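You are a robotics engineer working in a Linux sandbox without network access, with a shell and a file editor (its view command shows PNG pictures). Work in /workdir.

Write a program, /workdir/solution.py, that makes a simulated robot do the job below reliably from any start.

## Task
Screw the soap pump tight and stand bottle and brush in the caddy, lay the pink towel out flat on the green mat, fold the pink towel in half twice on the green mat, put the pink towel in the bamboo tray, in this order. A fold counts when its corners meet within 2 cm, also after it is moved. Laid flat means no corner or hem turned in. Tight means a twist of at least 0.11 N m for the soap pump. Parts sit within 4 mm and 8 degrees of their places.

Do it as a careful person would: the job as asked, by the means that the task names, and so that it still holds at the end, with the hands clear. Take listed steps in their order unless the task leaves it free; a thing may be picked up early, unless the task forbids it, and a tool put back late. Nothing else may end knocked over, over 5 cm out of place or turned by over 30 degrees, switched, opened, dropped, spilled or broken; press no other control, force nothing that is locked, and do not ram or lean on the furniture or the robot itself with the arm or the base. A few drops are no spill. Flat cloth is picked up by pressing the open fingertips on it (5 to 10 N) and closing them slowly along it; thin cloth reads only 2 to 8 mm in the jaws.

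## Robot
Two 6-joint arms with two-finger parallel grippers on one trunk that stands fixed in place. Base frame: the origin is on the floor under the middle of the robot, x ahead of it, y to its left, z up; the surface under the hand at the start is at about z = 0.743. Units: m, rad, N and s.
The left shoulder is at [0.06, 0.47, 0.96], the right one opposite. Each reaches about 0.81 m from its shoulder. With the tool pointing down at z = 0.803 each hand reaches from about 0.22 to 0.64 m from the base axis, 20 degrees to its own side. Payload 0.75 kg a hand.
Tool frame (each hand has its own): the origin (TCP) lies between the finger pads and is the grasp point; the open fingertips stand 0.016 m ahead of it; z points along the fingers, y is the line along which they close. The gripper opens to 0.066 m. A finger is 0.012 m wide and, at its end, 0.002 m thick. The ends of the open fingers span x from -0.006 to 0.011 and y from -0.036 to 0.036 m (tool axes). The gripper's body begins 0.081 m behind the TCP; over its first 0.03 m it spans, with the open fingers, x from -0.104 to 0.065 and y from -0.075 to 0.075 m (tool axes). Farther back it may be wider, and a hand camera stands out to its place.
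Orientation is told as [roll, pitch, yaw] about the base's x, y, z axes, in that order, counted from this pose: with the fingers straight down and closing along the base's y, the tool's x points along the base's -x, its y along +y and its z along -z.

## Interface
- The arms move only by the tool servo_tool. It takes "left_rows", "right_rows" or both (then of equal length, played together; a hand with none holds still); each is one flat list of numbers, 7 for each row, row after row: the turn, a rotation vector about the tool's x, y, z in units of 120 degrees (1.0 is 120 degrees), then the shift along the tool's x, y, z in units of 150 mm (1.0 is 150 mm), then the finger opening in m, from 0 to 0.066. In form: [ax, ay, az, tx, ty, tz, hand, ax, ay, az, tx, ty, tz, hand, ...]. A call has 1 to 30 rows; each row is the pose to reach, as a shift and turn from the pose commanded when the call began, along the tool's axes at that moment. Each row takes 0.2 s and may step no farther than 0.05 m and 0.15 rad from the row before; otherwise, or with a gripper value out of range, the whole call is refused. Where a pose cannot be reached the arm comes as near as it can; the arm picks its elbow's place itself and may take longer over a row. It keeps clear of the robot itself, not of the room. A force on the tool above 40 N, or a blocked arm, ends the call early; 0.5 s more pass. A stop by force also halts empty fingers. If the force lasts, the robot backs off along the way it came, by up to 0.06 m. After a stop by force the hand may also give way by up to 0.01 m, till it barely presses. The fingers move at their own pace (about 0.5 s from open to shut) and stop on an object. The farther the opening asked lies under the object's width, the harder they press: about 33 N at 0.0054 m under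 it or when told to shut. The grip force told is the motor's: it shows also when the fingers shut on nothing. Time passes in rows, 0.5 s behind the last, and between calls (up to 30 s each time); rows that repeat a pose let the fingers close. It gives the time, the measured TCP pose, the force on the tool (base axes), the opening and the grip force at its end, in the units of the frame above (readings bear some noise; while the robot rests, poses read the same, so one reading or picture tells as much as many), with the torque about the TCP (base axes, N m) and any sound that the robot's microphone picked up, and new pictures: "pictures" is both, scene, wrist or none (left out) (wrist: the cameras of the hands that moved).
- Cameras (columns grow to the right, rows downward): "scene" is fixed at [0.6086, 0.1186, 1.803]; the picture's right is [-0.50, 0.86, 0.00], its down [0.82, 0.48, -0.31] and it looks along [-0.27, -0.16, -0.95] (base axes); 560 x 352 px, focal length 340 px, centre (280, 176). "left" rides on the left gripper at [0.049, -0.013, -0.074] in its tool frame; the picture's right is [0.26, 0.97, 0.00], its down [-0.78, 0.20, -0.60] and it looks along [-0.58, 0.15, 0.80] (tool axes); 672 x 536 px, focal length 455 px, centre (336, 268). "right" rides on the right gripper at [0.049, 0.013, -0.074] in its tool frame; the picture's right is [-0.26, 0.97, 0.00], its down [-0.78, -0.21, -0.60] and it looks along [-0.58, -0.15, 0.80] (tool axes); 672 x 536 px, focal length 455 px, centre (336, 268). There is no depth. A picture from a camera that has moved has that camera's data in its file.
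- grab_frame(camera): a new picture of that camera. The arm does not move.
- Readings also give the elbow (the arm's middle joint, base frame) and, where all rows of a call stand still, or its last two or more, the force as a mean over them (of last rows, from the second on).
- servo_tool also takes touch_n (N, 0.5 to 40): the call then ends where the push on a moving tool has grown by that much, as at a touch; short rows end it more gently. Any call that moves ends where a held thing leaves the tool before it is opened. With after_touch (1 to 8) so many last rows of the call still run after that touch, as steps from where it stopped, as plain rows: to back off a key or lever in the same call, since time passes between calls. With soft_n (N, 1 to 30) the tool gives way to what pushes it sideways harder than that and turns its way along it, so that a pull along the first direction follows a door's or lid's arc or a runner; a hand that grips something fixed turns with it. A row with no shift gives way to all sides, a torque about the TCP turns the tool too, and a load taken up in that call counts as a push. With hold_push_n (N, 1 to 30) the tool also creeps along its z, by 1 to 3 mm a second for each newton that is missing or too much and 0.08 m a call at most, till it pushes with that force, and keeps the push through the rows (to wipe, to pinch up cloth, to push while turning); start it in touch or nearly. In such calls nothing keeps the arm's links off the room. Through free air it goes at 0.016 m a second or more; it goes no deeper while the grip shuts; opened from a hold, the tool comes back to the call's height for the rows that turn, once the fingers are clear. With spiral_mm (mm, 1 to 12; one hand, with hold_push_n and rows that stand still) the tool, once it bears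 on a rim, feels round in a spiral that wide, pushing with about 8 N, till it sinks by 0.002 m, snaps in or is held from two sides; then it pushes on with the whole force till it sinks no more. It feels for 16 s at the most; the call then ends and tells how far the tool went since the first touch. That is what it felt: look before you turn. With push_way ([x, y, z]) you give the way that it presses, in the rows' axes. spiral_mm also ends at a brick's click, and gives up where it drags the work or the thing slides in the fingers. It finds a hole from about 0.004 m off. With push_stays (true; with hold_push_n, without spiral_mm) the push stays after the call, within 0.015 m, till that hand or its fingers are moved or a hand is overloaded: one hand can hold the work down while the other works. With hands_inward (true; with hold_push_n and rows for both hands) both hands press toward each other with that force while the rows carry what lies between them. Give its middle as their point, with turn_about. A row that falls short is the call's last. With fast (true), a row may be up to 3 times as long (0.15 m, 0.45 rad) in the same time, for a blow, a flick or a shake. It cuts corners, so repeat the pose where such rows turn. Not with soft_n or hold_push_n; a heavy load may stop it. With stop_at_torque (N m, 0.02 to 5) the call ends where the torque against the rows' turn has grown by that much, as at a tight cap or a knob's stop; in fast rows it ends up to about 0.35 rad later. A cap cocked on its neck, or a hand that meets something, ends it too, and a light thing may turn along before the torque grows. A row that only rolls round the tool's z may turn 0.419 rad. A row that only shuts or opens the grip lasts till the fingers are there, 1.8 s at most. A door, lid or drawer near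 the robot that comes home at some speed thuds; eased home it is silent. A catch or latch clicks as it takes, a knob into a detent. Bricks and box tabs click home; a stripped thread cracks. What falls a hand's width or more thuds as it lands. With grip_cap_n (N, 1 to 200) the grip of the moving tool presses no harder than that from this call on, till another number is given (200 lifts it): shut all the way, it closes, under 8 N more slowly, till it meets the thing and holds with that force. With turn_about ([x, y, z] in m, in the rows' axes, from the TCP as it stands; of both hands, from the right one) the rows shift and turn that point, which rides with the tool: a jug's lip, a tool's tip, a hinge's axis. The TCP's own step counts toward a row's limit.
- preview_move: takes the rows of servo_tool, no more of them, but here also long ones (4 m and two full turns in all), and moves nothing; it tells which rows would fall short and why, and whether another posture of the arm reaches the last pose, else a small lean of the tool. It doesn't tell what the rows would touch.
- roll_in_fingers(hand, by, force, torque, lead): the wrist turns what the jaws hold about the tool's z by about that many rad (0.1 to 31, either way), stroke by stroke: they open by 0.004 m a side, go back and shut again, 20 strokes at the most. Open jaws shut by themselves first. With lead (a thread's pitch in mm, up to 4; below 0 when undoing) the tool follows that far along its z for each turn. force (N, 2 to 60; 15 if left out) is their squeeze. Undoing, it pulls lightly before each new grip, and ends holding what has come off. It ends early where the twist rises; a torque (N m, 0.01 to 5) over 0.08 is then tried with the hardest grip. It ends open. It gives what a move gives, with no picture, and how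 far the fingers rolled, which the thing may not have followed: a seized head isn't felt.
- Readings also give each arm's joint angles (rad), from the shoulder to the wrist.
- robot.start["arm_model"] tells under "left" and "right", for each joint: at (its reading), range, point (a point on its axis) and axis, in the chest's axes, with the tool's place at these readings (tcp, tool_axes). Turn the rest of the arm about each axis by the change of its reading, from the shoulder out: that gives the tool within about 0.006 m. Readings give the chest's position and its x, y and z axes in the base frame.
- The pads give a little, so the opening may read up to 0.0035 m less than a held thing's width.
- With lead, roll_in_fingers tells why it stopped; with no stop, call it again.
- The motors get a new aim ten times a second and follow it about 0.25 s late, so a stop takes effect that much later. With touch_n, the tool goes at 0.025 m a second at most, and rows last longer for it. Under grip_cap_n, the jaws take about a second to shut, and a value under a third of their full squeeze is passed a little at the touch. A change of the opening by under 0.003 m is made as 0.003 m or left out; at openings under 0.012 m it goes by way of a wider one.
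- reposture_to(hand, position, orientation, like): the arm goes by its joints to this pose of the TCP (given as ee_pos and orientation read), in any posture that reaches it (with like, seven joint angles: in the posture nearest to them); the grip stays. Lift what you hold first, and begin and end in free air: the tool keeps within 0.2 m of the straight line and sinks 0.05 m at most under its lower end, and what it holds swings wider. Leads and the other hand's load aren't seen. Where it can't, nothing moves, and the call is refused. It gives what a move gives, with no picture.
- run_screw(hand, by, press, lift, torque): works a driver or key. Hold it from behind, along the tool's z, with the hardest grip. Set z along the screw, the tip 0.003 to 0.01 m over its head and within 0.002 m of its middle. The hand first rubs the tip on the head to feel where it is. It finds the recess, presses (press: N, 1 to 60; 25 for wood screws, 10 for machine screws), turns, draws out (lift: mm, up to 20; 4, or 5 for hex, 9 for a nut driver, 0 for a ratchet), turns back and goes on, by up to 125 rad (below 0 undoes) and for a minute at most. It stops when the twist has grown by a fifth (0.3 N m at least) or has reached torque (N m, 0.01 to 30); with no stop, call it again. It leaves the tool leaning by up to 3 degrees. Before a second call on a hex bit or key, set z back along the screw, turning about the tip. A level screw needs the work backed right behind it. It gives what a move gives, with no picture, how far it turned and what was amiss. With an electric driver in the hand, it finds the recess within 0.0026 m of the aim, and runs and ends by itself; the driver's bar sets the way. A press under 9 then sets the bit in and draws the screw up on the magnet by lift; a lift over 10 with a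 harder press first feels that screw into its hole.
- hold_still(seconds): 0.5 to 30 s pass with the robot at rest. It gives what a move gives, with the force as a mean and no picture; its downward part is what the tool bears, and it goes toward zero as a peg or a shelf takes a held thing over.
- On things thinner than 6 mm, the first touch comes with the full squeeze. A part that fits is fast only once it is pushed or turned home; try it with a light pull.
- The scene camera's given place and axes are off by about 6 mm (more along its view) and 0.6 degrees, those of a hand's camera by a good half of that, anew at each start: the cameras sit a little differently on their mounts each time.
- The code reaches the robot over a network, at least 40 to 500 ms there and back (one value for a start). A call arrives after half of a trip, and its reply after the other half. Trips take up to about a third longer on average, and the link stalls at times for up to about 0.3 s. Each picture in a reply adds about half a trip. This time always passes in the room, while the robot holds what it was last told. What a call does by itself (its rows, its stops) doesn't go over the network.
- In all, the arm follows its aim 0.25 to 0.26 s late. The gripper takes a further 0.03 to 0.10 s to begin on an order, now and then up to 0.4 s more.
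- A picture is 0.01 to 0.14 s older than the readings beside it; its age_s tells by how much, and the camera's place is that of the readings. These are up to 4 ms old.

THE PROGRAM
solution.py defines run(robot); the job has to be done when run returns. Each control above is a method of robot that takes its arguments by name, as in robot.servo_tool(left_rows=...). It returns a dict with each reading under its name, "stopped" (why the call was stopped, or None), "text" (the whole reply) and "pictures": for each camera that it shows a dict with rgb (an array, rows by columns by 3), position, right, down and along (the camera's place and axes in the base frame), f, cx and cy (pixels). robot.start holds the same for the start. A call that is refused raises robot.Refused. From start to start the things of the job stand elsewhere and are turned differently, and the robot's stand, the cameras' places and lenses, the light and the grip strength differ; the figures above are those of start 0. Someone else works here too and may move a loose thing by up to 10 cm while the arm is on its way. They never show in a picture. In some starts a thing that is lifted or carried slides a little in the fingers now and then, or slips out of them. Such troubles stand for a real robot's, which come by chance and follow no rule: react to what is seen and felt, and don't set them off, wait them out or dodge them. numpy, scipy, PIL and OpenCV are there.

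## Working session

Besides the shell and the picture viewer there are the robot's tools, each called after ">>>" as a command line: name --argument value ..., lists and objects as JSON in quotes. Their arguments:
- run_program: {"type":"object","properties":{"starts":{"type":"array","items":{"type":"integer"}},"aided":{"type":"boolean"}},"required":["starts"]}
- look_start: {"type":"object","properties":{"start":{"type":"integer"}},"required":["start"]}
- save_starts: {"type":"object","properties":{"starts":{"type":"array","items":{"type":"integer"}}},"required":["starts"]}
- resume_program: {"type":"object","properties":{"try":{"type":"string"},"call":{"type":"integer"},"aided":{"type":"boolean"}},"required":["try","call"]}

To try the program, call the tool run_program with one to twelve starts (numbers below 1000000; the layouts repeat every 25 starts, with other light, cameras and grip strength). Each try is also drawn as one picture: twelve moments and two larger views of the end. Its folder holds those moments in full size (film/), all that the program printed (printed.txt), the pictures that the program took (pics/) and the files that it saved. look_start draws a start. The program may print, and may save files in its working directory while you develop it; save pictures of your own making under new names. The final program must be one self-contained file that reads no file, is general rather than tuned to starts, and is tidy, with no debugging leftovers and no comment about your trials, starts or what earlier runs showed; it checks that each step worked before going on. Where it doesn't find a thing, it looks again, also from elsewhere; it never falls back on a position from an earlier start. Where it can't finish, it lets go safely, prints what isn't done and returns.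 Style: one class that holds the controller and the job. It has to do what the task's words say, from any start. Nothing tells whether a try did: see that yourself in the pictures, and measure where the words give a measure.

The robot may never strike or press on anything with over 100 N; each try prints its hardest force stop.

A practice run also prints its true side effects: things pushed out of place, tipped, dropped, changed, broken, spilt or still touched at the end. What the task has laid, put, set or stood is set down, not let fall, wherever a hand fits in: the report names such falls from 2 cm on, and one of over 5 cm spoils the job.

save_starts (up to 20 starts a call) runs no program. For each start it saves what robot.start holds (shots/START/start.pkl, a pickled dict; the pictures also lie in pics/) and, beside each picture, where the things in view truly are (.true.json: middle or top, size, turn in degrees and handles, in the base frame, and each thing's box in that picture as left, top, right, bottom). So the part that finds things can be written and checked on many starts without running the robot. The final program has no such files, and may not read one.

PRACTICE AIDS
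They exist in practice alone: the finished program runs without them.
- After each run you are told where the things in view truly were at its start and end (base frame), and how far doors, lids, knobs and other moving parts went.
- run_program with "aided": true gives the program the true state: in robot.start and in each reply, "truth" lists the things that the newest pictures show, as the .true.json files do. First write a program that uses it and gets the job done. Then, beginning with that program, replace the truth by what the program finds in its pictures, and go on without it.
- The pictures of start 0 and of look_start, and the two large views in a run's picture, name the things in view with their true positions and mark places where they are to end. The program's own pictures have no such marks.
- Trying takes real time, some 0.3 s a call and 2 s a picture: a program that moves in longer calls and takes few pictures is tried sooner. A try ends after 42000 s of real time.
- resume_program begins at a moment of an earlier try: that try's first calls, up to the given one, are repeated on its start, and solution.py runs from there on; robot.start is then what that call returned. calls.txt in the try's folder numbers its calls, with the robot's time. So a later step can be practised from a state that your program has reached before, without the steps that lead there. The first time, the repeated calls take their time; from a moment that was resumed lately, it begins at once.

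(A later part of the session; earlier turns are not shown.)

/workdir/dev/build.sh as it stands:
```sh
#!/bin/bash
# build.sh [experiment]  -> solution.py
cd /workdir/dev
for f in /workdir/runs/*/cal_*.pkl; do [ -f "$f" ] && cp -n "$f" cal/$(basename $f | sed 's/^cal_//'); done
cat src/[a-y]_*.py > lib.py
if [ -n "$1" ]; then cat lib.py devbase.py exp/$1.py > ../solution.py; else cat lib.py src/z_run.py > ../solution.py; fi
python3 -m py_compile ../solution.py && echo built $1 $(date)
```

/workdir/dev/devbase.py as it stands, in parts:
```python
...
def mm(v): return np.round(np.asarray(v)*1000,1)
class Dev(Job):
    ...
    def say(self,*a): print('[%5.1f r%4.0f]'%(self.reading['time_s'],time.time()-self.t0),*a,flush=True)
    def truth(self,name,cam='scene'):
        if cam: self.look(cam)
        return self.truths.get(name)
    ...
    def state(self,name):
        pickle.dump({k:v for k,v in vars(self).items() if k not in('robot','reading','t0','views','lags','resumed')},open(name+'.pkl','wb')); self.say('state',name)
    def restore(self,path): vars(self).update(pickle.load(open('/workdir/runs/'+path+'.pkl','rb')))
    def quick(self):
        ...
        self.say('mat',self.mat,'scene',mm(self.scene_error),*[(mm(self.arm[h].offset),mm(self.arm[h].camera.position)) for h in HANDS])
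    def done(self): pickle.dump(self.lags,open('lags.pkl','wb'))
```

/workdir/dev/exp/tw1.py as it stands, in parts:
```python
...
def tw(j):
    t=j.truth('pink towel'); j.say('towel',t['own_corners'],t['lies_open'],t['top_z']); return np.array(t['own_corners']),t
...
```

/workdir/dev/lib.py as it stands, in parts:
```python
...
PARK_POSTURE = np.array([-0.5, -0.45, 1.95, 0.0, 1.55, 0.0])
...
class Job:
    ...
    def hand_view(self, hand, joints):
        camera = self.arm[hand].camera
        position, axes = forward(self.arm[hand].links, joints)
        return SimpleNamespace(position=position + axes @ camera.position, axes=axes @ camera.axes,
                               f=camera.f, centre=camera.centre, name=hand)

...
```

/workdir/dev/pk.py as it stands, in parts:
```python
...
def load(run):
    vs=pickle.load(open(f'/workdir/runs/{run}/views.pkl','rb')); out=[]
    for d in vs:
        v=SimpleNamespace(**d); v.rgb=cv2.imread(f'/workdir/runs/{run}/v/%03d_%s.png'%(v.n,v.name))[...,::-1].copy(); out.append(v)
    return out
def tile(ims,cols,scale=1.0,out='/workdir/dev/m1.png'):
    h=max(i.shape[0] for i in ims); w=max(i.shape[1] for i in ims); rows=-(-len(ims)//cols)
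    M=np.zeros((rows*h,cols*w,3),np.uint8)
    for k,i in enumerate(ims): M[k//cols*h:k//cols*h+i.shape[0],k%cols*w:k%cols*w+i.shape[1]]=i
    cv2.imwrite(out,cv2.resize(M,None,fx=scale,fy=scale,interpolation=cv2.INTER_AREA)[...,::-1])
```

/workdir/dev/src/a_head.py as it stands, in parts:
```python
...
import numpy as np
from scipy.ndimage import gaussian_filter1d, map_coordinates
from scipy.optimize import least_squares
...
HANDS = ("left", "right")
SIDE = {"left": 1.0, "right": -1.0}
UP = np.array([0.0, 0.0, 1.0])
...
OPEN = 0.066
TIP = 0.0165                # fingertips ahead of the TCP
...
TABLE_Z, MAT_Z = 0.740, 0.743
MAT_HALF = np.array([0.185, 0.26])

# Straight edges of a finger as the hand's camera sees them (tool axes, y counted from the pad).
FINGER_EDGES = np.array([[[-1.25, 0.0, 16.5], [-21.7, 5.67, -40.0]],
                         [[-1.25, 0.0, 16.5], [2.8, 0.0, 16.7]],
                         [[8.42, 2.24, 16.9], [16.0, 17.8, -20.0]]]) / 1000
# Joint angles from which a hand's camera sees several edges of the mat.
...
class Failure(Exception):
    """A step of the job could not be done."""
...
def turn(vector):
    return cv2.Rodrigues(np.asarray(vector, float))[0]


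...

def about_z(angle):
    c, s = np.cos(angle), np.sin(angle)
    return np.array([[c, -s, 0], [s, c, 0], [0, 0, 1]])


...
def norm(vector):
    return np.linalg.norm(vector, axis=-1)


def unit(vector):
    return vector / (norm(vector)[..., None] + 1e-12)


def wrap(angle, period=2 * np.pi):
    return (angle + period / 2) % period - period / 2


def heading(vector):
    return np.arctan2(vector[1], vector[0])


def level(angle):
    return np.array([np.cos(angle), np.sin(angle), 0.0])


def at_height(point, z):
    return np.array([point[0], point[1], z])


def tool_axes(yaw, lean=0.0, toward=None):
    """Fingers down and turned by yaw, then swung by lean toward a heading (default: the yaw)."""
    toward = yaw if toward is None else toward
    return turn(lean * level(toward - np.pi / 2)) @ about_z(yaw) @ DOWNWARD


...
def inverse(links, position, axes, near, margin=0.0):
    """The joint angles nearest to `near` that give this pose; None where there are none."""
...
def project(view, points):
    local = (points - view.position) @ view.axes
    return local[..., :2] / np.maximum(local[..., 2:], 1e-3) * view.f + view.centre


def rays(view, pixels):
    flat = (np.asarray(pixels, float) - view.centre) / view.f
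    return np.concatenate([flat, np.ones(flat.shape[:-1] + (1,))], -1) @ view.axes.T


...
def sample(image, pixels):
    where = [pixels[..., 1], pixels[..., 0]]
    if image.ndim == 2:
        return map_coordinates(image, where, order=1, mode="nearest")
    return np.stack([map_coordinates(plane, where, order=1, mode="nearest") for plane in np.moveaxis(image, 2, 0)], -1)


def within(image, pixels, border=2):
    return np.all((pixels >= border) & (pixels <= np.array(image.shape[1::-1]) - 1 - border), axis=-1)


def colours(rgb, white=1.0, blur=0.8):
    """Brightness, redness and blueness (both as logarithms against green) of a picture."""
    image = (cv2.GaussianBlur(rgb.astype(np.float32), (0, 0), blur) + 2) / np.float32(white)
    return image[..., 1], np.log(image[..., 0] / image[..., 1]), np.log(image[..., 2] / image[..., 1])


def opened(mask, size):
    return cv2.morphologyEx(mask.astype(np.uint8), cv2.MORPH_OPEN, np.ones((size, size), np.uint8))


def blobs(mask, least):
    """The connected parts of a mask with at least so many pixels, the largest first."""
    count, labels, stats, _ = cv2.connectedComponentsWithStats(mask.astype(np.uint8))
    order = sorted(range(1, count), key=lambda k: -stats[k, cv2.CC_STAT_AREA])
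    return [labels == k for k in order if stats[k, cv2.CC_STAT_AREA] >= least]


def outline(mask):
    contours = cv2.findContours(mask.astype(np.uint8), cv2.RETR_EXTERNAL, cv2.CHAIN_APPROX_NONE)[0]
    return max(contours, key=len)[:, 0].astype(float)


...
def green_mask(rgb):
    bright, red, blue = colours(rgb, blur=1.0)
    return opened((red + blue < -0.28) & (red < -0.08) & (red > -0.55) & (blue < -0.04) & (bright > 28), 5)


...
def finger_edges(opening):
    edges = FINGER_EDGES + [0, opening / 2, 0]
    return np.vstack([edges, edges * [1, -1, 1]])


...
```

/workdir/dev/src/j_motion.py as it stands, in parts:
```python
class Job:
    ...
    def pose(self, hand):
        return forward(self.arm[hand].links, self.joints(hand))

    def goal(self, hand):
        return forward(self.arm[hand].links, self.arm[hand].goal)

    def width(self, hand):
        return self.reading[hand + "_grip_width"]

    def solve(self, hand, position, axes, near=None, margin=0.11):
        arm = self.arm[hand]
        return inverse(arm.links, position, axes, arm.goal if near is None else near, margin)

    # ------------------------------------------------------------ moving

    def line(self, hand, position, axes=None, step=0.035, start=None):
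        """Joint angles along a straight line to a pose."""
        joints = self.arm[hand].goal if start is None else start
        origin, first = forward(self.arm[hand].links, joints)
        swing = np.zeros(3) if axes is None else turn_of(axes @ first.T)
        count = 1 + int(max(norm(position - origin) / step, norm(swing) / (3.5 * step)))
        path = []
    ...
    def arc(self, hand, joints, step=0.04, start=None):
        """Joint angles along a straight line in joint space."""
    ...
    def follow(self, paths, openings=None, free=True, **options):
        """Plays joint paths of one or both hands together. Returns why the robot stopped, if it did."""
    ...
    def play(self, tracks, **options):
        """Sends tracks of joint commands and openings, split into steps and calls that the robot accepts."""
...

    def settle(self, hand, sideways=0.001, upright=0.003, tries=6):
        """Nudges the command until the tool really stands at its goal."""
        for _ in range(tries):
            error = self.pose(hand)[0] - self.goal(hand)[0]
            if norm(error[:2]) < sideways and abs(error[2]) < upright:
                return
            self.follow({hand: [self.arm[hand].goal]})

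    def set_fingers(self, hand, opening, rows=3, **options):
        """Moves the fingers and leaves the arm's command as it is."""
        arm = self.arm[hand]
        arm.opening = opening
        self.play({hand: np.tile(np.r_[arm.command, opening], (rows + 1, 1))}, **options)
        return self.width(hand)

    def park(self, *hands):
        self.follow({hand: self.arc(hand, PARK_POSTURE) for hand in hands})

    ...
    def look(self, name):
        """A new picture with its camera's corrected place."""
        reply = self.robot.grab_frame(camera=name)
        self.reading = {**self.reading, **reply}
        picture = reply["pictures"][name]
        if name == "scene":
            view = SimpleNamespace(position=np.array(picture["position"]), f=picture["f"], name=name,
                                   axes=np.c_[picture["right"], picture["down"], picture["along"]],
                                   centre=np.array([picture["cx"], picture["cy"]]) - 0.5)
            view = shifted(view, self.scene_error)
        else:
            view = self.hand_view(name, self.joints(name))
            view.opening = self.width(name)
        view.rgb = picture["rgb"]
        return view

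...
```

View /workdir/dev/m1.png

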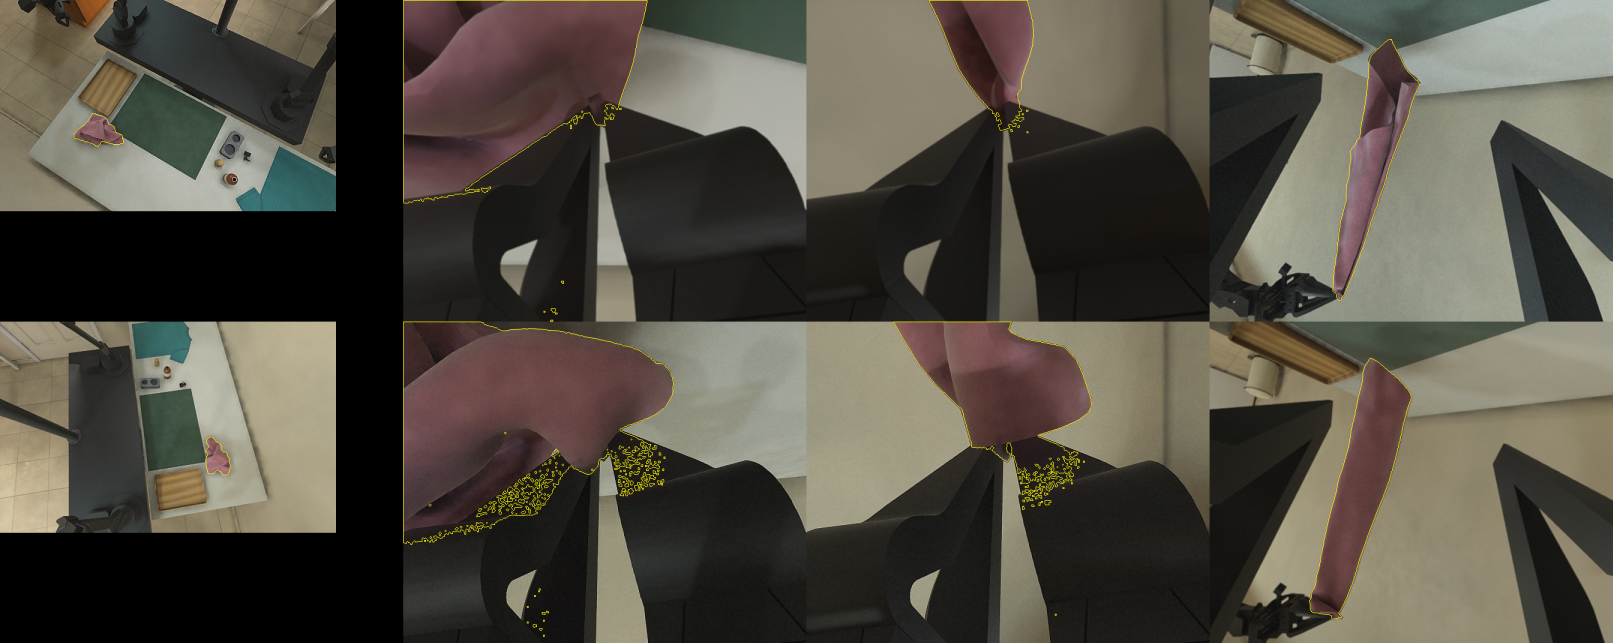

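```bash
cd /workdir; cat > dev/src/c_cloth.py <<'E'

# ---------------------------------------------------------------- the towel in pictures

def finger_mask(view):
    """The part of a hand camera's picture that its own fingers hide."""
    mask = np.zeros(view.rgb.shape[:2], np.uint8)
    if view.name != "scene":
        for edges in finger_edges(view.opening).reshape(2, 3, 2, 3):
            ends = project(view.mount, edges)
            far = ends[:, 0] + 2000 * unit(ends[:, 1] - ends[:, 0])
            cv2.fillConvexPoly(mask, cv2.convexHull(np.int32([ends[0, 0], ends[2, 0], far[0], far[2]])), 1)
    return cv2.dilate(mask, np.ones((13, 13), np.uint8)) > 0


def pink_mask(view):
    bright, red, blue = colours(view.rgb, view.white)
    pink = (red > 0.12) & (red + blue > 0.14) & (blue > -0.12) & (bright * np.expm1(red) > 9)
    return (opened(pink, 3) > 0) & ~finger_mask(view)


def cell_places(cells):
    return np.asarray(cells, float)[..., ::-1] * CELL + GRID[0, 0, :2]


def cloth_map(views, z):
    """Two maps of the table: where the towel is, and where it surely is not. Later views overrule earlier ones."""
    cloth, bare = np.zeros((2,) + GRID.shape[:2], bool)
    for view in views:
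        pixels = project(view, GRID + z * UP)
        pink = pink_mask(view)
        bright = colours(view.rgb, view.white)[0]
        clear = ((green_mask(view.rgb) > 0) | (bright > 0.5 * np.percentile(bright, 90))) & ~finger_mask(view)
        known = cv2.morphologyEx((clear | pink).astype(np.uint8), cv2.MORPH_CLOSE, np.ones((7, 7), np.uint8))
        known = within(pink, pixels) & (sample(known.astype(np.float32), pixels) > 0.99)
        pink = sample(pink.astype(np.float32), pixels) > 0.5
        cloth, bare = np.where(known, pink, cloth), np.where(known, ~pink, bare)
    parts = blobs(cloth, 150)
    if not parts:
        raise Failure("the towel is not in view")
    return binary_fill_holes(parts[0]), bare


def cloth_tip(cloth, direction, near=None):
    """The point of the cloth that lies farthest in a direction, and the way from it into the cloth."""
    points = GRID[cloth]
    if near is not None:
        points = points[norm(points[:, :2] - near[:2]) < 0.06]
    if len(points) < 50:
        raise Failure("the towel's corner is not in view")
    for _ in range(2):
        tip = points[np.argsort(points @ direction)[-3:]].mean(0)
        direction = unit(tip - points[norm(points - tip) < 0.035].mean(0))
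        points = points[norm(points - tip) < 0.05]
    return tip, -direction

E
python3 - <<'E'
import re
p='/workdir/dev/src/a_head.py'; s=open(p).read()
s=s.replace("from scipy.ndimage import gaussian_filter1d","from scipy.ndimage import binary_fill_holes, gaussian_filter1d")
s=s.replace("MAT_HALF = np.array([0.185, 0.26])\n","""MAT_HALF = np.array([0.185, 0.26])
TOWEL = np.array([0.30, 0.42])
FINGERTIP = np.array([0.0035, 0.0, TIP])
CELL = 0.002                # of the map of the table
GRID = np.stack(np.meshgrid(np.arange(0.17, 0.87, CELL), np.arange(-0.64, 0.46, CELL), 0.0, indexing="ij"), -1)[:, :, 0]
""")
open(p,'w').write(s)
p='/workdir/dev/src/j_motion.py'; s=open(p).read()
s=s.replace("""            view.opening = self.width(name)
        view.rgb = picture["rgb"]
""","""            view.opening, view.mount = self.width(name), self.arm[name].camera
        view.rgb, view.white = picture["rgb"], self.white.get(name)
""")
s=s.replace("""    def solve(self, hand, position, axes, near=None, margin=0.11):
        arm = self.arm[hand]
        return inverse(arm.links, position, axes, arm.goal if near is None else near, margin)
""","""    def solve(self, hand, position, axes, near=None, margin=0.11):
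        arm = self.arm[hand]
        return inverse(arm.links, position, axes, arm.goal if near is None else near, margin)

    def outward(self, hand, point):
        return heading(point - self.arm[hand].links.shoulder)

    def within_reach(self, hand, position, axes):
        links = self.arm[hand].links
        slack = links.upper + links.fore - norm(position - links.hand * axes[:, 2] - links.shoulder)
        return slack > 0.015 and self.solve(hand, position, axes) is not None
""")
s=s.replace("""    def settle(self""","""    def swing(self, hand, position, axes, opening=None):
        \"\"\"Goes to a pose through free air by the shortest way of the joints.\"\"\"
        joints = self.solve(hand, position, axes)
        if joints is None:
            raise Failure(f"the {hand} hand cannot reach {np.round(position, 3)}")
        return self.follow({hand: self.arc(hand, joints)}, None if opening is None else {hand: opening})

    def settle(self""")
open(p,'w').write(s)
E
cat > dev/src/p_towel.py <<'E'

    # ------------------------------------------------------------ holding cloth

    def fingertip(self, hand):
        position, axes = self.goal(hand)
        return position + axes @ FINGERTIP

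    def spin(self, hand):
        """How far the hand is rolled against the plane of its arm."""
        arm = self.arm[hand]
        return -arm.goal[5] * arm.links.sense[5] - arm.goal[3] * arm.links.sense[3] * np.cos(arm.goal[4])

    def easy_axes(self, hand, tip, spin):
        """The most upright tool that reaches a point with its fingertips."""
        out = self.outward(hand, tip)
        for lean in np.radians(np.arange(0, 120, 4)):
            axes = tool_axes(out + spin, lean, out)
            if self.within_reach(hand, tip - axes @ FINGERTIP, axes):
                return axes
        raise Failure(f"the {hand} hand cannot reach {np.round(tip, 3)}")

    def pinch_axes(self, hand, tip, closing, freedom=0.4):
        """A tool whose fingertips both meet the table and close about along a heading."""
        out, options = self.outward(hand, tip), []
        for lean in np.radians(np.arange(0, 53, 4)):
            for off in np.linspace(-freedom, freedom, 9):
                yaw = out + wrap(closing + off - np.pi / 2 - out, np.pi)
                axes = tool_axes(yaw, lean)
                if all(self.within_reach(hand, tip + rise * UP - axes @ FINGERTIP, axes) for rise in (0, 0.04)):
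                    options.append((lean + 0.7 * abs(off) + 0.01 * abs(yaw - out), axes))
        if not options:
            raise Failure(f"the {hand} hand cannot reach {np.round(tip, 3)}")
        return min(options, key=lambda option: option[0])[1]

    def trace(self, tips, axes=None, step=0.03, **options):
        """Leads the fingertips of one or both hands through lists of points, in step with each other."""
        paths = {}
        for hand, points in tips.items():
            points, spin, first = np.vstack([self.fingertip(hand), points]), self.spin(hand), self.goal(hand)[1]
            frames = [first] + [axes[hand][k] if axes else self.easy_axes(hand, point, spin)
                                for k, point in enumerate(points[1:])]
            path = [self.arm[hand].goal]
            for point, frame in zip(points[1:], frames[1:]):
                part = self.line(hand, point - frame @ FINGERTIP, frame, step / 3, path[-1])
                paths.setdefault(hand, []).append(np.array([path[-1]] + part))
                path += part
        counts = [max(1, round(max(len(part) - 1 for part in parts) / 3)) for parts in zip(*paths.values())]
        return self.follow({hand: [row for part, count in zip(parts, counts) for row in resampled(part, count)]
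                            for hand, parts in paths.items()}, **options)

    def hover(self, hand, tip, axes, height=0.11):
        """Looks at a point of the table from just above, with the fingers open."""
        for lower in np.arange(0, height, 0.01):
            position = tip + (height - lower) * (0.3 * axes[:, 0] - axes[:, 2]) - axes @ FINGERTIP
            if self.within_reach(hand, position, axes):
                break
        self.swing(hand, position, axes, OPEN)
        return self.look(hand)

    def pinch(self, grips, opening):
        """Presses the open fingertips on the cloth and closes them along it. Grips: hand -> (point, axes)."""
        axes = {hand: [frame] * 2 for hand, (_, frame) in grips.items()}
        spots = {hand: point + 0.005 * abs(frame[2, 0]) * UP for hand, (point, frame) in grips.items()}
        self.trace({hand: [spot + 0.04 * UP, spot + 0.015 * UP] for hand, spot in spots.items()}, axes,
                   openings=dict.fromkeys(grips, opening))
        for _ in range(4):
            self.trace({hand: [spot - PRESS * UP] for hand, spot in spots.items()}, axes, 0.008, free=False)
            errors = {hand: self.pose(hand)[0][2] - self.goal(hand)[0][2] - PRESS for hand in grips}
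            self.say("press", mm(list(errors.values())))
            if max(map(abs, errors.values())) < 0.002:
                break
            spots = {hand: spot + errors[hand] * UP for hand, spot in spots.items()}
        closing = np.r_[np.linspace(opening, 0, 2 + int(opening / 0.005)), 0, 0]
        self.play({hand: np.c_[np.tile(self.arm[hand].command, (len(closing), 1)), closing] for hand in grips})
        for hand in grips:
            self.arm[hand].opening = 0.0
        self.trace({hand: [spot + 0.025 * UP] for hand, spot in spots.items()}, axes, 0.015)
        self.say("width", [mm(self.width(hand)) for hand in grips])
        return all(self.holds_cloth(hand) for hand in grips)

    def holds_cloth(self, hand):
        return self.width(hand) > 0.001

    def watch(self, hand, eye, target):
        """Puts a hand's camera at a point, aimed at a target, and takes a picture."""
        camera, ahead = self.arm[hand].camera, unit(target - eye)
        axes = turn(turn_between(tool_axes(heading(ahead)) @ camera.axes[:, 2], ahead)) @ tool_axes(heading(ahead))
        self.swing(hand, eye - axes @ camera.position, axes, OPEN)
        return self.look(hand)

    def on_mat(self, x, y, z=0.0):
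        return at_height(self.mat, MAT_Z) + about_z(self.mat[2]) @ [x, y, z]

    # ------------------------------------------------------------ spreading the towel

    def grab_heap(self):
        """Takes the towel anywhere. Returns the hand that holds it."""
        cloth = cloth_map([self.look("scene")], MAT_Z + 0.02)[0]
        middle = GRID[cloth].mean(0) + MAT_Z * UP
        hand = "left" if middle[1] > 0.05 else "right"
        out = self.outward(hand, middle)
        view = self.watch(hand, middle - 0.2 * level(out) + 0.4 * UP, middle)
        cloth = cloth_map([view], MAT_Z + 0.015)[0]
        depth = cv2.distanceTransform(cloth.astype(np.uint8), cv2.DIST_L2, 5) * CELL
        points = GRID[depth > min(0.03, 0.8 * depth.max())]
        point = at_height(points[np.argmin(norm(points - self.on_mat(0, 0)))], MAT_Z + 0.008)
        axes = self.pinch_axes(hand, point, self.outward(hand, point) + np.pi / 2)
        self.hover(hand, point, axes)
        return hand if self.pinch({hand: (point, axes)}, 0.035) else None

    def hanging_length(self, hand, watcher):
        """Lifts the towel clear by one hand; the other's camera measures how far it hangs down."""
        side = SIDE[hand]
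        top = np.array([0.37, 0.03 * side, 1.31])
        self.trace({hand: [(self.fingertip(hand) + top) / 2, top]}, step=0.04)
        view = self.watch(watcher, np.array([0.24, -0.44 * side, 1.12]), top - 0.3 * UP)
        parts = blobs(pink_mask(view), 500)
        if not parts or not self.holds_cloth(hand):
            raise Failure("the towel slipped from the fingers")
        ray, ahead = rays(view, outline(parts[0])), unit(at_height(top - view.position, 0))
        points = view.position + ray * ((top - view.position) @ ahead / (ray @ ahead))[:, None]
        return top[2] - points[:, 2].min()

    def take_lowest_corner(self, hand, taker, length):
        """Trails the hanging towel's lowest corner on the mat, where the other hand pinches it."""
        side = SIDE[hand]
        first = np.array([0.37, -0.03 * side, MAT_Z + length + 0.015])
        self.trace({hand: [first, first + [0, 0.25 * side, -0.19]]})
        spot = at_height(first + [0, 0.06 * side, 0], MAT_Z)
        view = self.watch(taker, spot + [-0.08, -0.24 * side, 0.3], spot)
        tip, inward = cloth_tip(cloth_map([view], MAT_Z + 0.003)[0], -side * level(np.pi / 2))
        return self.take_corner(taker, tip, inward)

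    def take_corner(self, hand, tip, inward):
        tip = at_height(tip, MAT_Z)
        view = self.hover(hand, tip, self.pinch_axes(hand, tip, heading(inward) + np.pi / 2, 0.8))
        tip, inward = cloth_tip(cloth_map([view], MAT_Z + 0.003)[0], -inward, tip)
        point = at_height(tip + INSET * inward, MAT_Z)
        self.say("corner", hand, mm(tip), inward)
        return self.pinch({hand: (point, self.pinch_axes(hand, point, heading(inward) + np.pi / 2, 0.8))}, 0.035)

    def take_diagonal(self):
        """Passes the towel from hand to hand until they hold opposite corners."""
        hand = self.grab_heap()
        for _ in range(4):
            other = HANDS[hand == "left"]
            length = self.hanging_length(hand, other)
            self.say("length", length); self.tw()
            if not self.take_lowest_corner(hand, other, length):
                raise Failure("the towel's corner was missed")
            self.tw()
            if length > norm(TOWEL) - 0.05:
                return
            self.trace({other: [np.array([0.37, 0.05 * SIDE[other], 1.05])]}, step=0.04)
            self.set_fingers(hand, OPEN)
            hand = other
        raise Failure("the towel's corners were not found")

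    def lay_out(self, span, drop, x, y):
        """Lifts the towel taut between both hands and lays it down, ending with the hands at x, about y."""
        def pair(ahead, height):
            return {hand: self.on_mat(ahead, y + SIDE[hand] * span / 2, height) for hand in HANDS}

        start = x - drop - 0.04
        self.trace({hand: [self.on_mat(start + 0.1, y + SIDE[hand] * span * 0.4, drop + 0.06),
                           pair(start + 0.1, drop + 0.1)[hand], pair(start, drop + 0.03)[hand]] for hand in HANDS})
        self.tw(); self.look("left"); self.look("right")
        self.trace({hand: [pair(x - 0.04, 0.04)[hand], pair(x, 0.015)[hand]] for hand in HANDS}, step=0.025)
        self.tw()

    def take_long_edge(self):
        """From opposite corners, the left hand changes to the corner that shares a long edge with the right's."""
        span = norm(TOWEL) - 2 * INSET
        self.lay_out(span, 0.245, 0.13, -0.05)
        self.set_fingers("left", OPEN)
        self.trace({"left": [self.fingertip("left") + 0.2 * UP]})
        spot = self.on_mat(-0.1, 0.03)
        view = self.watch("left", spot + [-0.05, 0.2, 0.36], spot)
        tip, inward = cloth_tip(cloth_map([view], MAT_Z + 0.003)[0], level(np.radians(160)))
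        self.tw()
        return self.take_corner("left", tip, inward)
E
python3 - <<'E'
p='/workdir/dev/src/a_head.py'; s=open(p).read()
s=s.replace("CELL = 0.002 ","PRESS = 0.005               # aiming this far under a surface presses it with about 7 N\nINSET = 0.02                # from a corner of the towel to where it is pinched\nCELL = 0.002 ")
s=s.replace('''def about_z(angle):''','''def turn_between(first, second):
    axis = np.cross(first, second)
    return unit(axis) * np.arctan2(norm(axis), first @ second)


def resampled(rows, count):
    """So many rows in even steps along these, without the first."""
    times = np.linspace(0, len(rows) - 1, count + 1)[1:]
    return np.array([np.interp(times, np.arange(len(rows)), column) for column in rows.T]).T


def about_z(angle):''')
open(p,'w').write(s)
p='/workdir/dev/devbase.py'; s=open(p).read()
s=s.replace("    def done(self)","""    def tw(self):
        t=self.truth('pink towel')
        if t: self.say('TOWEL',np.int32(mm(t['own_corners'])).tolist(),t['lies_open'],t['top_z'],'tips',[np.int32(mm(self.pose(h)[0]+self.pose(h)[1]@FINGERTIP)).tolist() for h in HANDS],[float(mm(self.width(h))) for h in HANDS])
        return t
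    def done(self)""")
s=s.replace("self.say('state',name)","self.say('state',name,'time',self.reading['time_s'])")
open(p,'w').write(s)
E
cat > dev/exp/tw2.py <<'E'
def run(robot):
    j=Dev(robot); j.quick()
    try:
        j.take_diagonal(); j.state('diag')
        j.take_long_edge(); j.state('edge')
        j.lay_out(TOWEL[1]-1.4*INSET,.29,.135,0); j.state('laid')
        j.follow({h:[j.arm[h].goal]*3 for h in HANDS},dict.fromkeys(HANDS,.04))
        j.trace({h:[j.fingertip(h)+.2*UP] for h in HANDS}); j.park(*HANDS); j.tw(); j.state('flat')
    except Failure as e: j.say('FAIL',e)
    j.done()
E
dev/build.sh tw2
```

```text
built tw2 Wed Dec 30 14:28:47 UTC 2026
```

```bash
cd /workdir; cat > dev/mock.py <<'E'
"""kinematic dry run: perfect arms, no pictures"""
import sys,pickle; sys.path.insert(0,'/workdir/dev')
import lib; from lib import *
np.set_printoptions(precision=3,suppress=True,linewidth=170)
lib.mm=mm=lambda v: np.round(np.asarray(v)*1000,1)
class Mock(Job):
    def __init__(s,mat=(.38,-.005,0)):
        super().__init__(SimpleNamespace(start=pickle.load(open('/workdir/shots/0/start.pkl','rb')))); s.mat=np.array(mat); s.t=0; s.loud=True
        for h in HANDS: s.arm[h].goal=PARK_POSTURE.copy()
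        s.trail={h:[] for h in HANDS}
    def say(s,*a):
        if s.loud: print('[%.1f]'%s.t,*a)
    def tw(s): pass
    def state(s,n): pass
    def joints(s,h): return s.arm[h].goal
    def read_joints(s,h): return s.arm[h].goal
    def width(s,h): return max(s.arm[h].opening,.003)
    def play(s,tracks,**o): s.t+=.2*len(next(iter(tracks.values())))+.7
    def follow(s,paths,openings=None,free=True,**o):
        n=max(map(len,paths.values())); s.t+=.2*n+.7
        for h,p in paths.items():
            p=np.array([s.arm[h].goal]+list(p)); s.trail[h]+=list(p); s.arm[h].goal=p[-1]
            if openings and h in openings: s.arm[h].opening=float(np.ravel(openings[h])[-1])
            P,R=s.goal(h); s.say(h,len(p)-1,'tip',mm(P+R@FINGERTIP),'lean %.0f'%np.degrees(np.arccos(-R[2,2])),'q',p[-1],'maxstep %.2f'%np.abs(np.diff(p,axis=0)).max())
    def look(s,name):
        s.t+=.4
        v=s.hand_view(name,s.joints(name)) if name!='scene' else SimpleNamespace(name=name)
        return v
E
cat > /tmp/t.py <<'E'
import sys; sys.path.insert(0,'/workdir/dev')
from mock import *
for mat in [(.38,-.005,0),(.43,.045,0)]:
    j=Mock(mat); j.loud=mat[0]==.43
    heap=norm(GRID[...,:2]-[.68,-.23])<.08
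    lib.cloth_map=lambda v,z:(heap,~heap)
    h=j.grab_heap()
    lib.pink_mask=lambda v:None; lib.blobs=lambda m,n:[1]; lib.outline=lambda m:np.array([[336,20.]])
    for h,o in (('right','left'),('left','right')):
        j.say('----',j.hanging_length(h,o))
        lib.cloth_tip=lambda c,d,n=None:(np.array([.37,0.03*SIDE[h],0]),SIDE[h]*level(np.pi/2))
        j.take_lowest_corner(h,o,.5)
        if h=='right': j.trace({o:[np.array([0.37, 0.05 * SIDE[o], 1.05])]}, step=0.04)
    lib.cloth_tip=lambda c,d,n=None:(j.on_mat(-.1,.03),level(0))
    j.say('---'); j.take_long_edge(); j.lay_out(TOWEL[1]-1.4*INSET,.29,.135,0)
E
python3 /tmp/t.py
```

```text
Traceback (most recent call last):
  File "/tmp/t.py", line 7, in <module>
    h=j.grab_heap()
  File "/workdir/dev/lib.py", line 739, in grab_heap
    view = self.watch(hand, middle - 0.2 * level(out) + 0.4 * UP, middle)
  File "/workdir/dev/lib.py", line 725, in watch
    self.swing(hand, eye - axes @ camera.position, axes, OPEN)
    ~~~~~~~~~~^^^^^^^^^^^^^^^^^^^^^^^^^^^^^^^^^^^^^^^^^^^^^^^^
  File "/workdir/dev/lib.py", line 536, in swing
    raise Failure(f"the {hand} hand cannot reach {np.round(position, 3)}")
lib.Failure: the right hand cannot reach [ 0.527 -0.288  1.061]
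```

```bash
cd /workdir; python3 - <<'E'
p='/workdir/dev/src/p_towel.py'; s=open(p).read()
a=s.index("    def watch("); b=s.index("    def on_mat")
s=s[:a]+'''    def watch(self, hand, target, distance, slant=0.4, bearing=None):
        """A picture of a target from a hand's camera, taken as steeply as the arm allows."""
        camera = self.arm[hand].camera
        bearing = self.outward(hand, target) if bearing is None else bearing
        for slant in np.arange(slant, 1.7, 0.05):
            ahead, axes = tool_axes(bearing, slant)[:, 2], tool_axes(bearing, slant - 0.62)
            axes = turn(turn_between(axes @ camera.axes[:, 2], ahead)) @ axes
            position = target - distance * ahead - axes @ camera.position
            if self.within_reach(hand, position, axes):
                break
        self.swing(hand, position, axes, OPEN)
        return self.look(hand)

'''+s[b:]
s=s.replace("""        out = self.outward(hand, middle)
        view = self.watch(hand, middle - 0.2 * level(out) + 0.4 * UP, middle)""","""        view = self.watch(hand, middle, 0.42)""")
s=s.replace("self.watch(watcher, np.array([0.24, -0.44 * side, 1.12]), top - 0.3 * UP)","self.watch(watcher, top - 0.36 * UP, 0.42, 1.15, 1.3 * side)")
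s=s.replace("self.watch(taker, spot + [-0.08, -0.24 * side, 0.3], spot)","self.watch(taker, spot, 0.38, 0.6, 1.3 * side)")
s=s.replace('self.watch("left", spot + [-0.05, 0.2, 0.36], spot)','self.watch("left", spot, 0.4)')
open(p,'w').write(s)
E
dev/build.sh tw2; python3 /tmp/t.py
```

```text
built tw2 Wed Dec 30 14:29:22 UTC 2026
[3.7] right 13 tip [ 510.4 -293.1 1006.8] lean 8 q [ 0.322  0.547  0.906  0.123  1.772 -0.113] maxstep 0.08
[6.0] right 6 tip [ 586.  -221.3  843.1] lean 20 q [ 0.442  0.667  1.283  0.     0.842 -0.   ] maxstep 0.16
[7.9] right 4 tip [ 648.  -192.   767.7] lean 20 q [ 0.442  1.062  0.785  0.     0.945 -0.   ] maxstep 0.21
[9.2] right 3 tip [ 648.  -192.   747.7] lean 20 q [ 0.442  1.096  0.786  0.     0.91  -0.   ] maxstep 0.01
[9.2] press [-5.]
[10.1] right 1 tip [ 648.  -192.   742.7] lean 20 q [ 0.442  1.106  0.785  0.     0.902 -0.   ] maxstep 0.01
[10.1] press [-5.]
[11.0] right 1 tip [ 648.  -192.   737.7] lean 20 q [ 0.442  1.115  0.783  0.     0.894 -0.   ] maxstep 0.01
[11.0] press [-5.]
[11.9] right 1 tip [ 648.  -192.   732.7] lean 20 q [ 0.442  1.125  0.781  0.     0.887 -0.   ] maxstep 0.01
[11.9] press [-5.]
[15.9] right 2 tip [ 648.  -192.   757.7] lean 20 q [ 0.442  1.079  0.786  0.     0.927 -0.   ] maxstep 0.02
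[15.9] width [np.float64(3.0)]
[19.8] right 16 tip [ 370.  -30. 1310.] lean 60 q [ 0.957  0.17   0.775  0.     1.149 -0.   ] maxstep 0.14
[23.7] left 16 tip [ 287.9  256.7 1065.6] lean 31 q [ 0.44  -0.362  1.96   0.49   1.317 -1.053] maxstep 0.07
[24.1] ---- 0.6814295462494246
[27.4] right 13 tip [ 370. -220. 1068.] lean 0 q [ 0.679  0.151  1.298  0.     1.693 -0.   ] maxstep 0.10
[29.3] left 6 tip [321.9 134.4 964.4] lean 7 q [ 0.862  0.313  1.419  0.101  1.489 -0.538] maxstep 0.11
[31.4] left 5 tip [370.   10.6 850.4] lean 4 q [ 0.965  0.773  1.023  0.041  1.289 -0.616] maxstep 0.09
[31.8] corner left [370. -30.   0.] [-0. -1. -0.]
[33.3] left 4 tip [370.  -50.  758.7] lean 8 q [ 1.01   1.077  0.75   0.08   1.196 -0.586] maxstep 0.12
[34.6] left 3 tip [370.  -50.  738.7] lean 8 q [ 1.01   1.111  0.752  0.081  1.161 -0.589] maxstep 0.01
[34.6] press [-5.]
[35.5] left 1 tip [370.  -50.  733.7] lean 8 q [ 1.01   1.12   0.751  0.081  1.153 -0.589] maxstep 0.01
[35.5] press [-5.]
[36.4] left 1 tip [370.  -50.  728.7] lean 8 q [ 1.01   1.129  0.749  0.081  1.146 -0.59 ] maxstep 0.01
[36.4] press [-5.]
[37.3] left 1 tip [370.  -50.  723.7] lean 8 q [ 1.01   1.139  0.748  0.082  1.138 -0.591] maxstep 0.01
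[37.3] press [-5.]
[41.3] left 2 tip [370.  -50.  748.7] lean 8 q [ 1.01   1.094  0.752  0.08   1.178 -0.587] maxstep 0.02
[41.3] width [np.float64(3.0)]
[43.6] left 8 tip [ 370.   50. 1050.] lean 8 q [ 0.939  0.538  0.771 -0.001  1.693 -0.553] maxstep 0.12
[45.7] left 7 tip [ 370.   30. 1310.] lean 60 q [ 0.962  0.167  0.782 -0.005  1.146 -0.548] maxstep 0.09
[48.0] right 8 tip [ 287.9 -256.7 1065.6] lean 31 q [ 0.44  -0.362  1.96   0.49   1.317 -1.053] maxstep 0.13
[48.4] ---- 0.681067323556922
[51.7] left 13 tip [ 370.  220. 1068.] lean 0 q [ 0.683  0.149  1.3    0.     1.692 -0.546] maxstep 0.10
[53.6] right 6 tip [ 321.9 -134.4  964.4] lean 7 q [ 0.862  0.313  1.418  0.101  1.489 -0.538] maxstep 0.11
[55.7] right 5 tip [370.  -10.6 850.4] lean 4 q [ 0.965  0.773  1.022  0.041  1.289 -0.616] maxstep 0.09
[56.1] corner right [370.  30.   0.] [0. 1. 0.]
[57.6] right 4 tip [370.   50.  758.7] lean 8 q [ 1.01   1.078  0.75   0.08   1.197 -0.586] maxstep 0.12
[58.9] right 3 tip [370.   50.  738.7] lean 8 q [ 1.01   1.111  0.751  0.081  1.162 -0.589] maxstep 0.01
[58.9] press [-5.]
[59.8] right 1 tip [370.   50.  733.7] lean 8 q [ 1.01   1.12   0.75   0.081  1.154 -0.589] maxstep 0.01
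[59.8] press [-5.]
[60.7] right 1 tip [370.   50.  728.7] lean 8 q [ 1.01   1.13   0.749  0.081  1.146 -0.59 ] maxstep 0.01
[60.7] press [-5.]
[61.6] right 1 tip [370.   50.  723.7] lean 8 q [ 1.01   1.139  0.747  0.082  1.138 -0.591] maxstep 0.01
[61.6] press [-5.]
[65.6] right 2 tip [370.   50.  748.7] lean 8 q [ 1.01   1.094  0.751  0.08   1.179 -0.587] maxstep 0.02
[65.6] width [np.float64(3.0)]
[65.6] ---
[70.1] left 19 tip [ 275.   233.1 1018. ] lean 0 q [ 0.84  -0.116  1.789  0.     1.469 -0.54 ] maxstep 0.16
[70.1] right 19 tip [ 275.  -243.1 1018. ] lean 0 q [ 0.818 -0.14   1.814 -0.     1.467 -0.551] maxstep 0.16
[74.8] left 16 tip [560.  233.1 758. ] lean 0 q [ 0.446  0.946  1.01  -0.     1.185 -0.537] maxstep 0.14
[74.8] right 16 tip [ 560.  -243.1  758. ] lean 0 q [ 0.429  0.929  1.044  0.     1.168 -0.547] maxstep 0.13
[78.4] left 7 tip [560.  233.1 958. ] lean 4 q [ 0.446  0.719  0.761 -0.     1.592 -0.533] maxstep 0.09
[80.9] left 9 tip [ 253.8  182.3 1012.5] lean 15 q [ 0.911  0.14   1.524  0.112  1.712 -0.133] maxstep 0.08
[83.8] left 9 tip [297.  75. 853.] lean 0 q [1.024 0.481 1.535 0.    1.126 1.024] maxstep 0.13
[84.2] corner left [330.  75. 743.] [1. 0. 0.]
[85.7] left 4 tip [350.  75. 758.] lean 0 q [ 0.932  0.73   1.441 -0.     0.97   0.932] maxstep 0.07
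[87.0] left 3 tip [350.  75. 738.] lean 0 q [0.932 0.77  1.442 0.    0.929 0.932] maxstep 0.01
[87.0] press [-5.]
[87.9] left 1 tip [350.  75. 733.] lean 0 q [0.932 0.781 1.442 0.    0.919 0.932] maxstep 0.01
[87.9] press [-5.]
[88.8] left 1 tip [350.  75. 728.] lean 0 q [ 0.932  0.791  1.441 -0.     0.91   0.932] maxstep 0.01
[88.8] press [-5.]
[89.7] left 1 tip [350.  75. 723.] lean 0 q [0.932 0.802 1.44  0.    0.9   0.932] maxstep 0.01
[89.7] press [-5.]
[93.7] left 2 tip [350.  75. 748.] lean 0 q [0.932 0.75  1.442 0.    0.95  0.932] maxstep 0.03
[93.7] width [np.float64(3.0)]
[98.4] left 20 tip [ 235.  241. 1063.] lean 0 q [ 0.909 -0.227  1.752  0.     1.616  0.922] maxstep 0.16
[98.4] right 20 tip [ 235. -151. 1063.] lean 0 q [ 1.074  0.027  1.474 -0.     1.641 -0.542] maxstep 0.21
[103.5] left 18 tip [565. 241. 758.] lean 0 q [0.421 0.948 1.008 0.    1.186 0.917] maxstep 0.14
[103.5] right 18 tip [ 565. -151.  758.] lean 4 q [ 0.567  1.092  0.718 -0.     1.261 -0.539] maxstep 0.12
```

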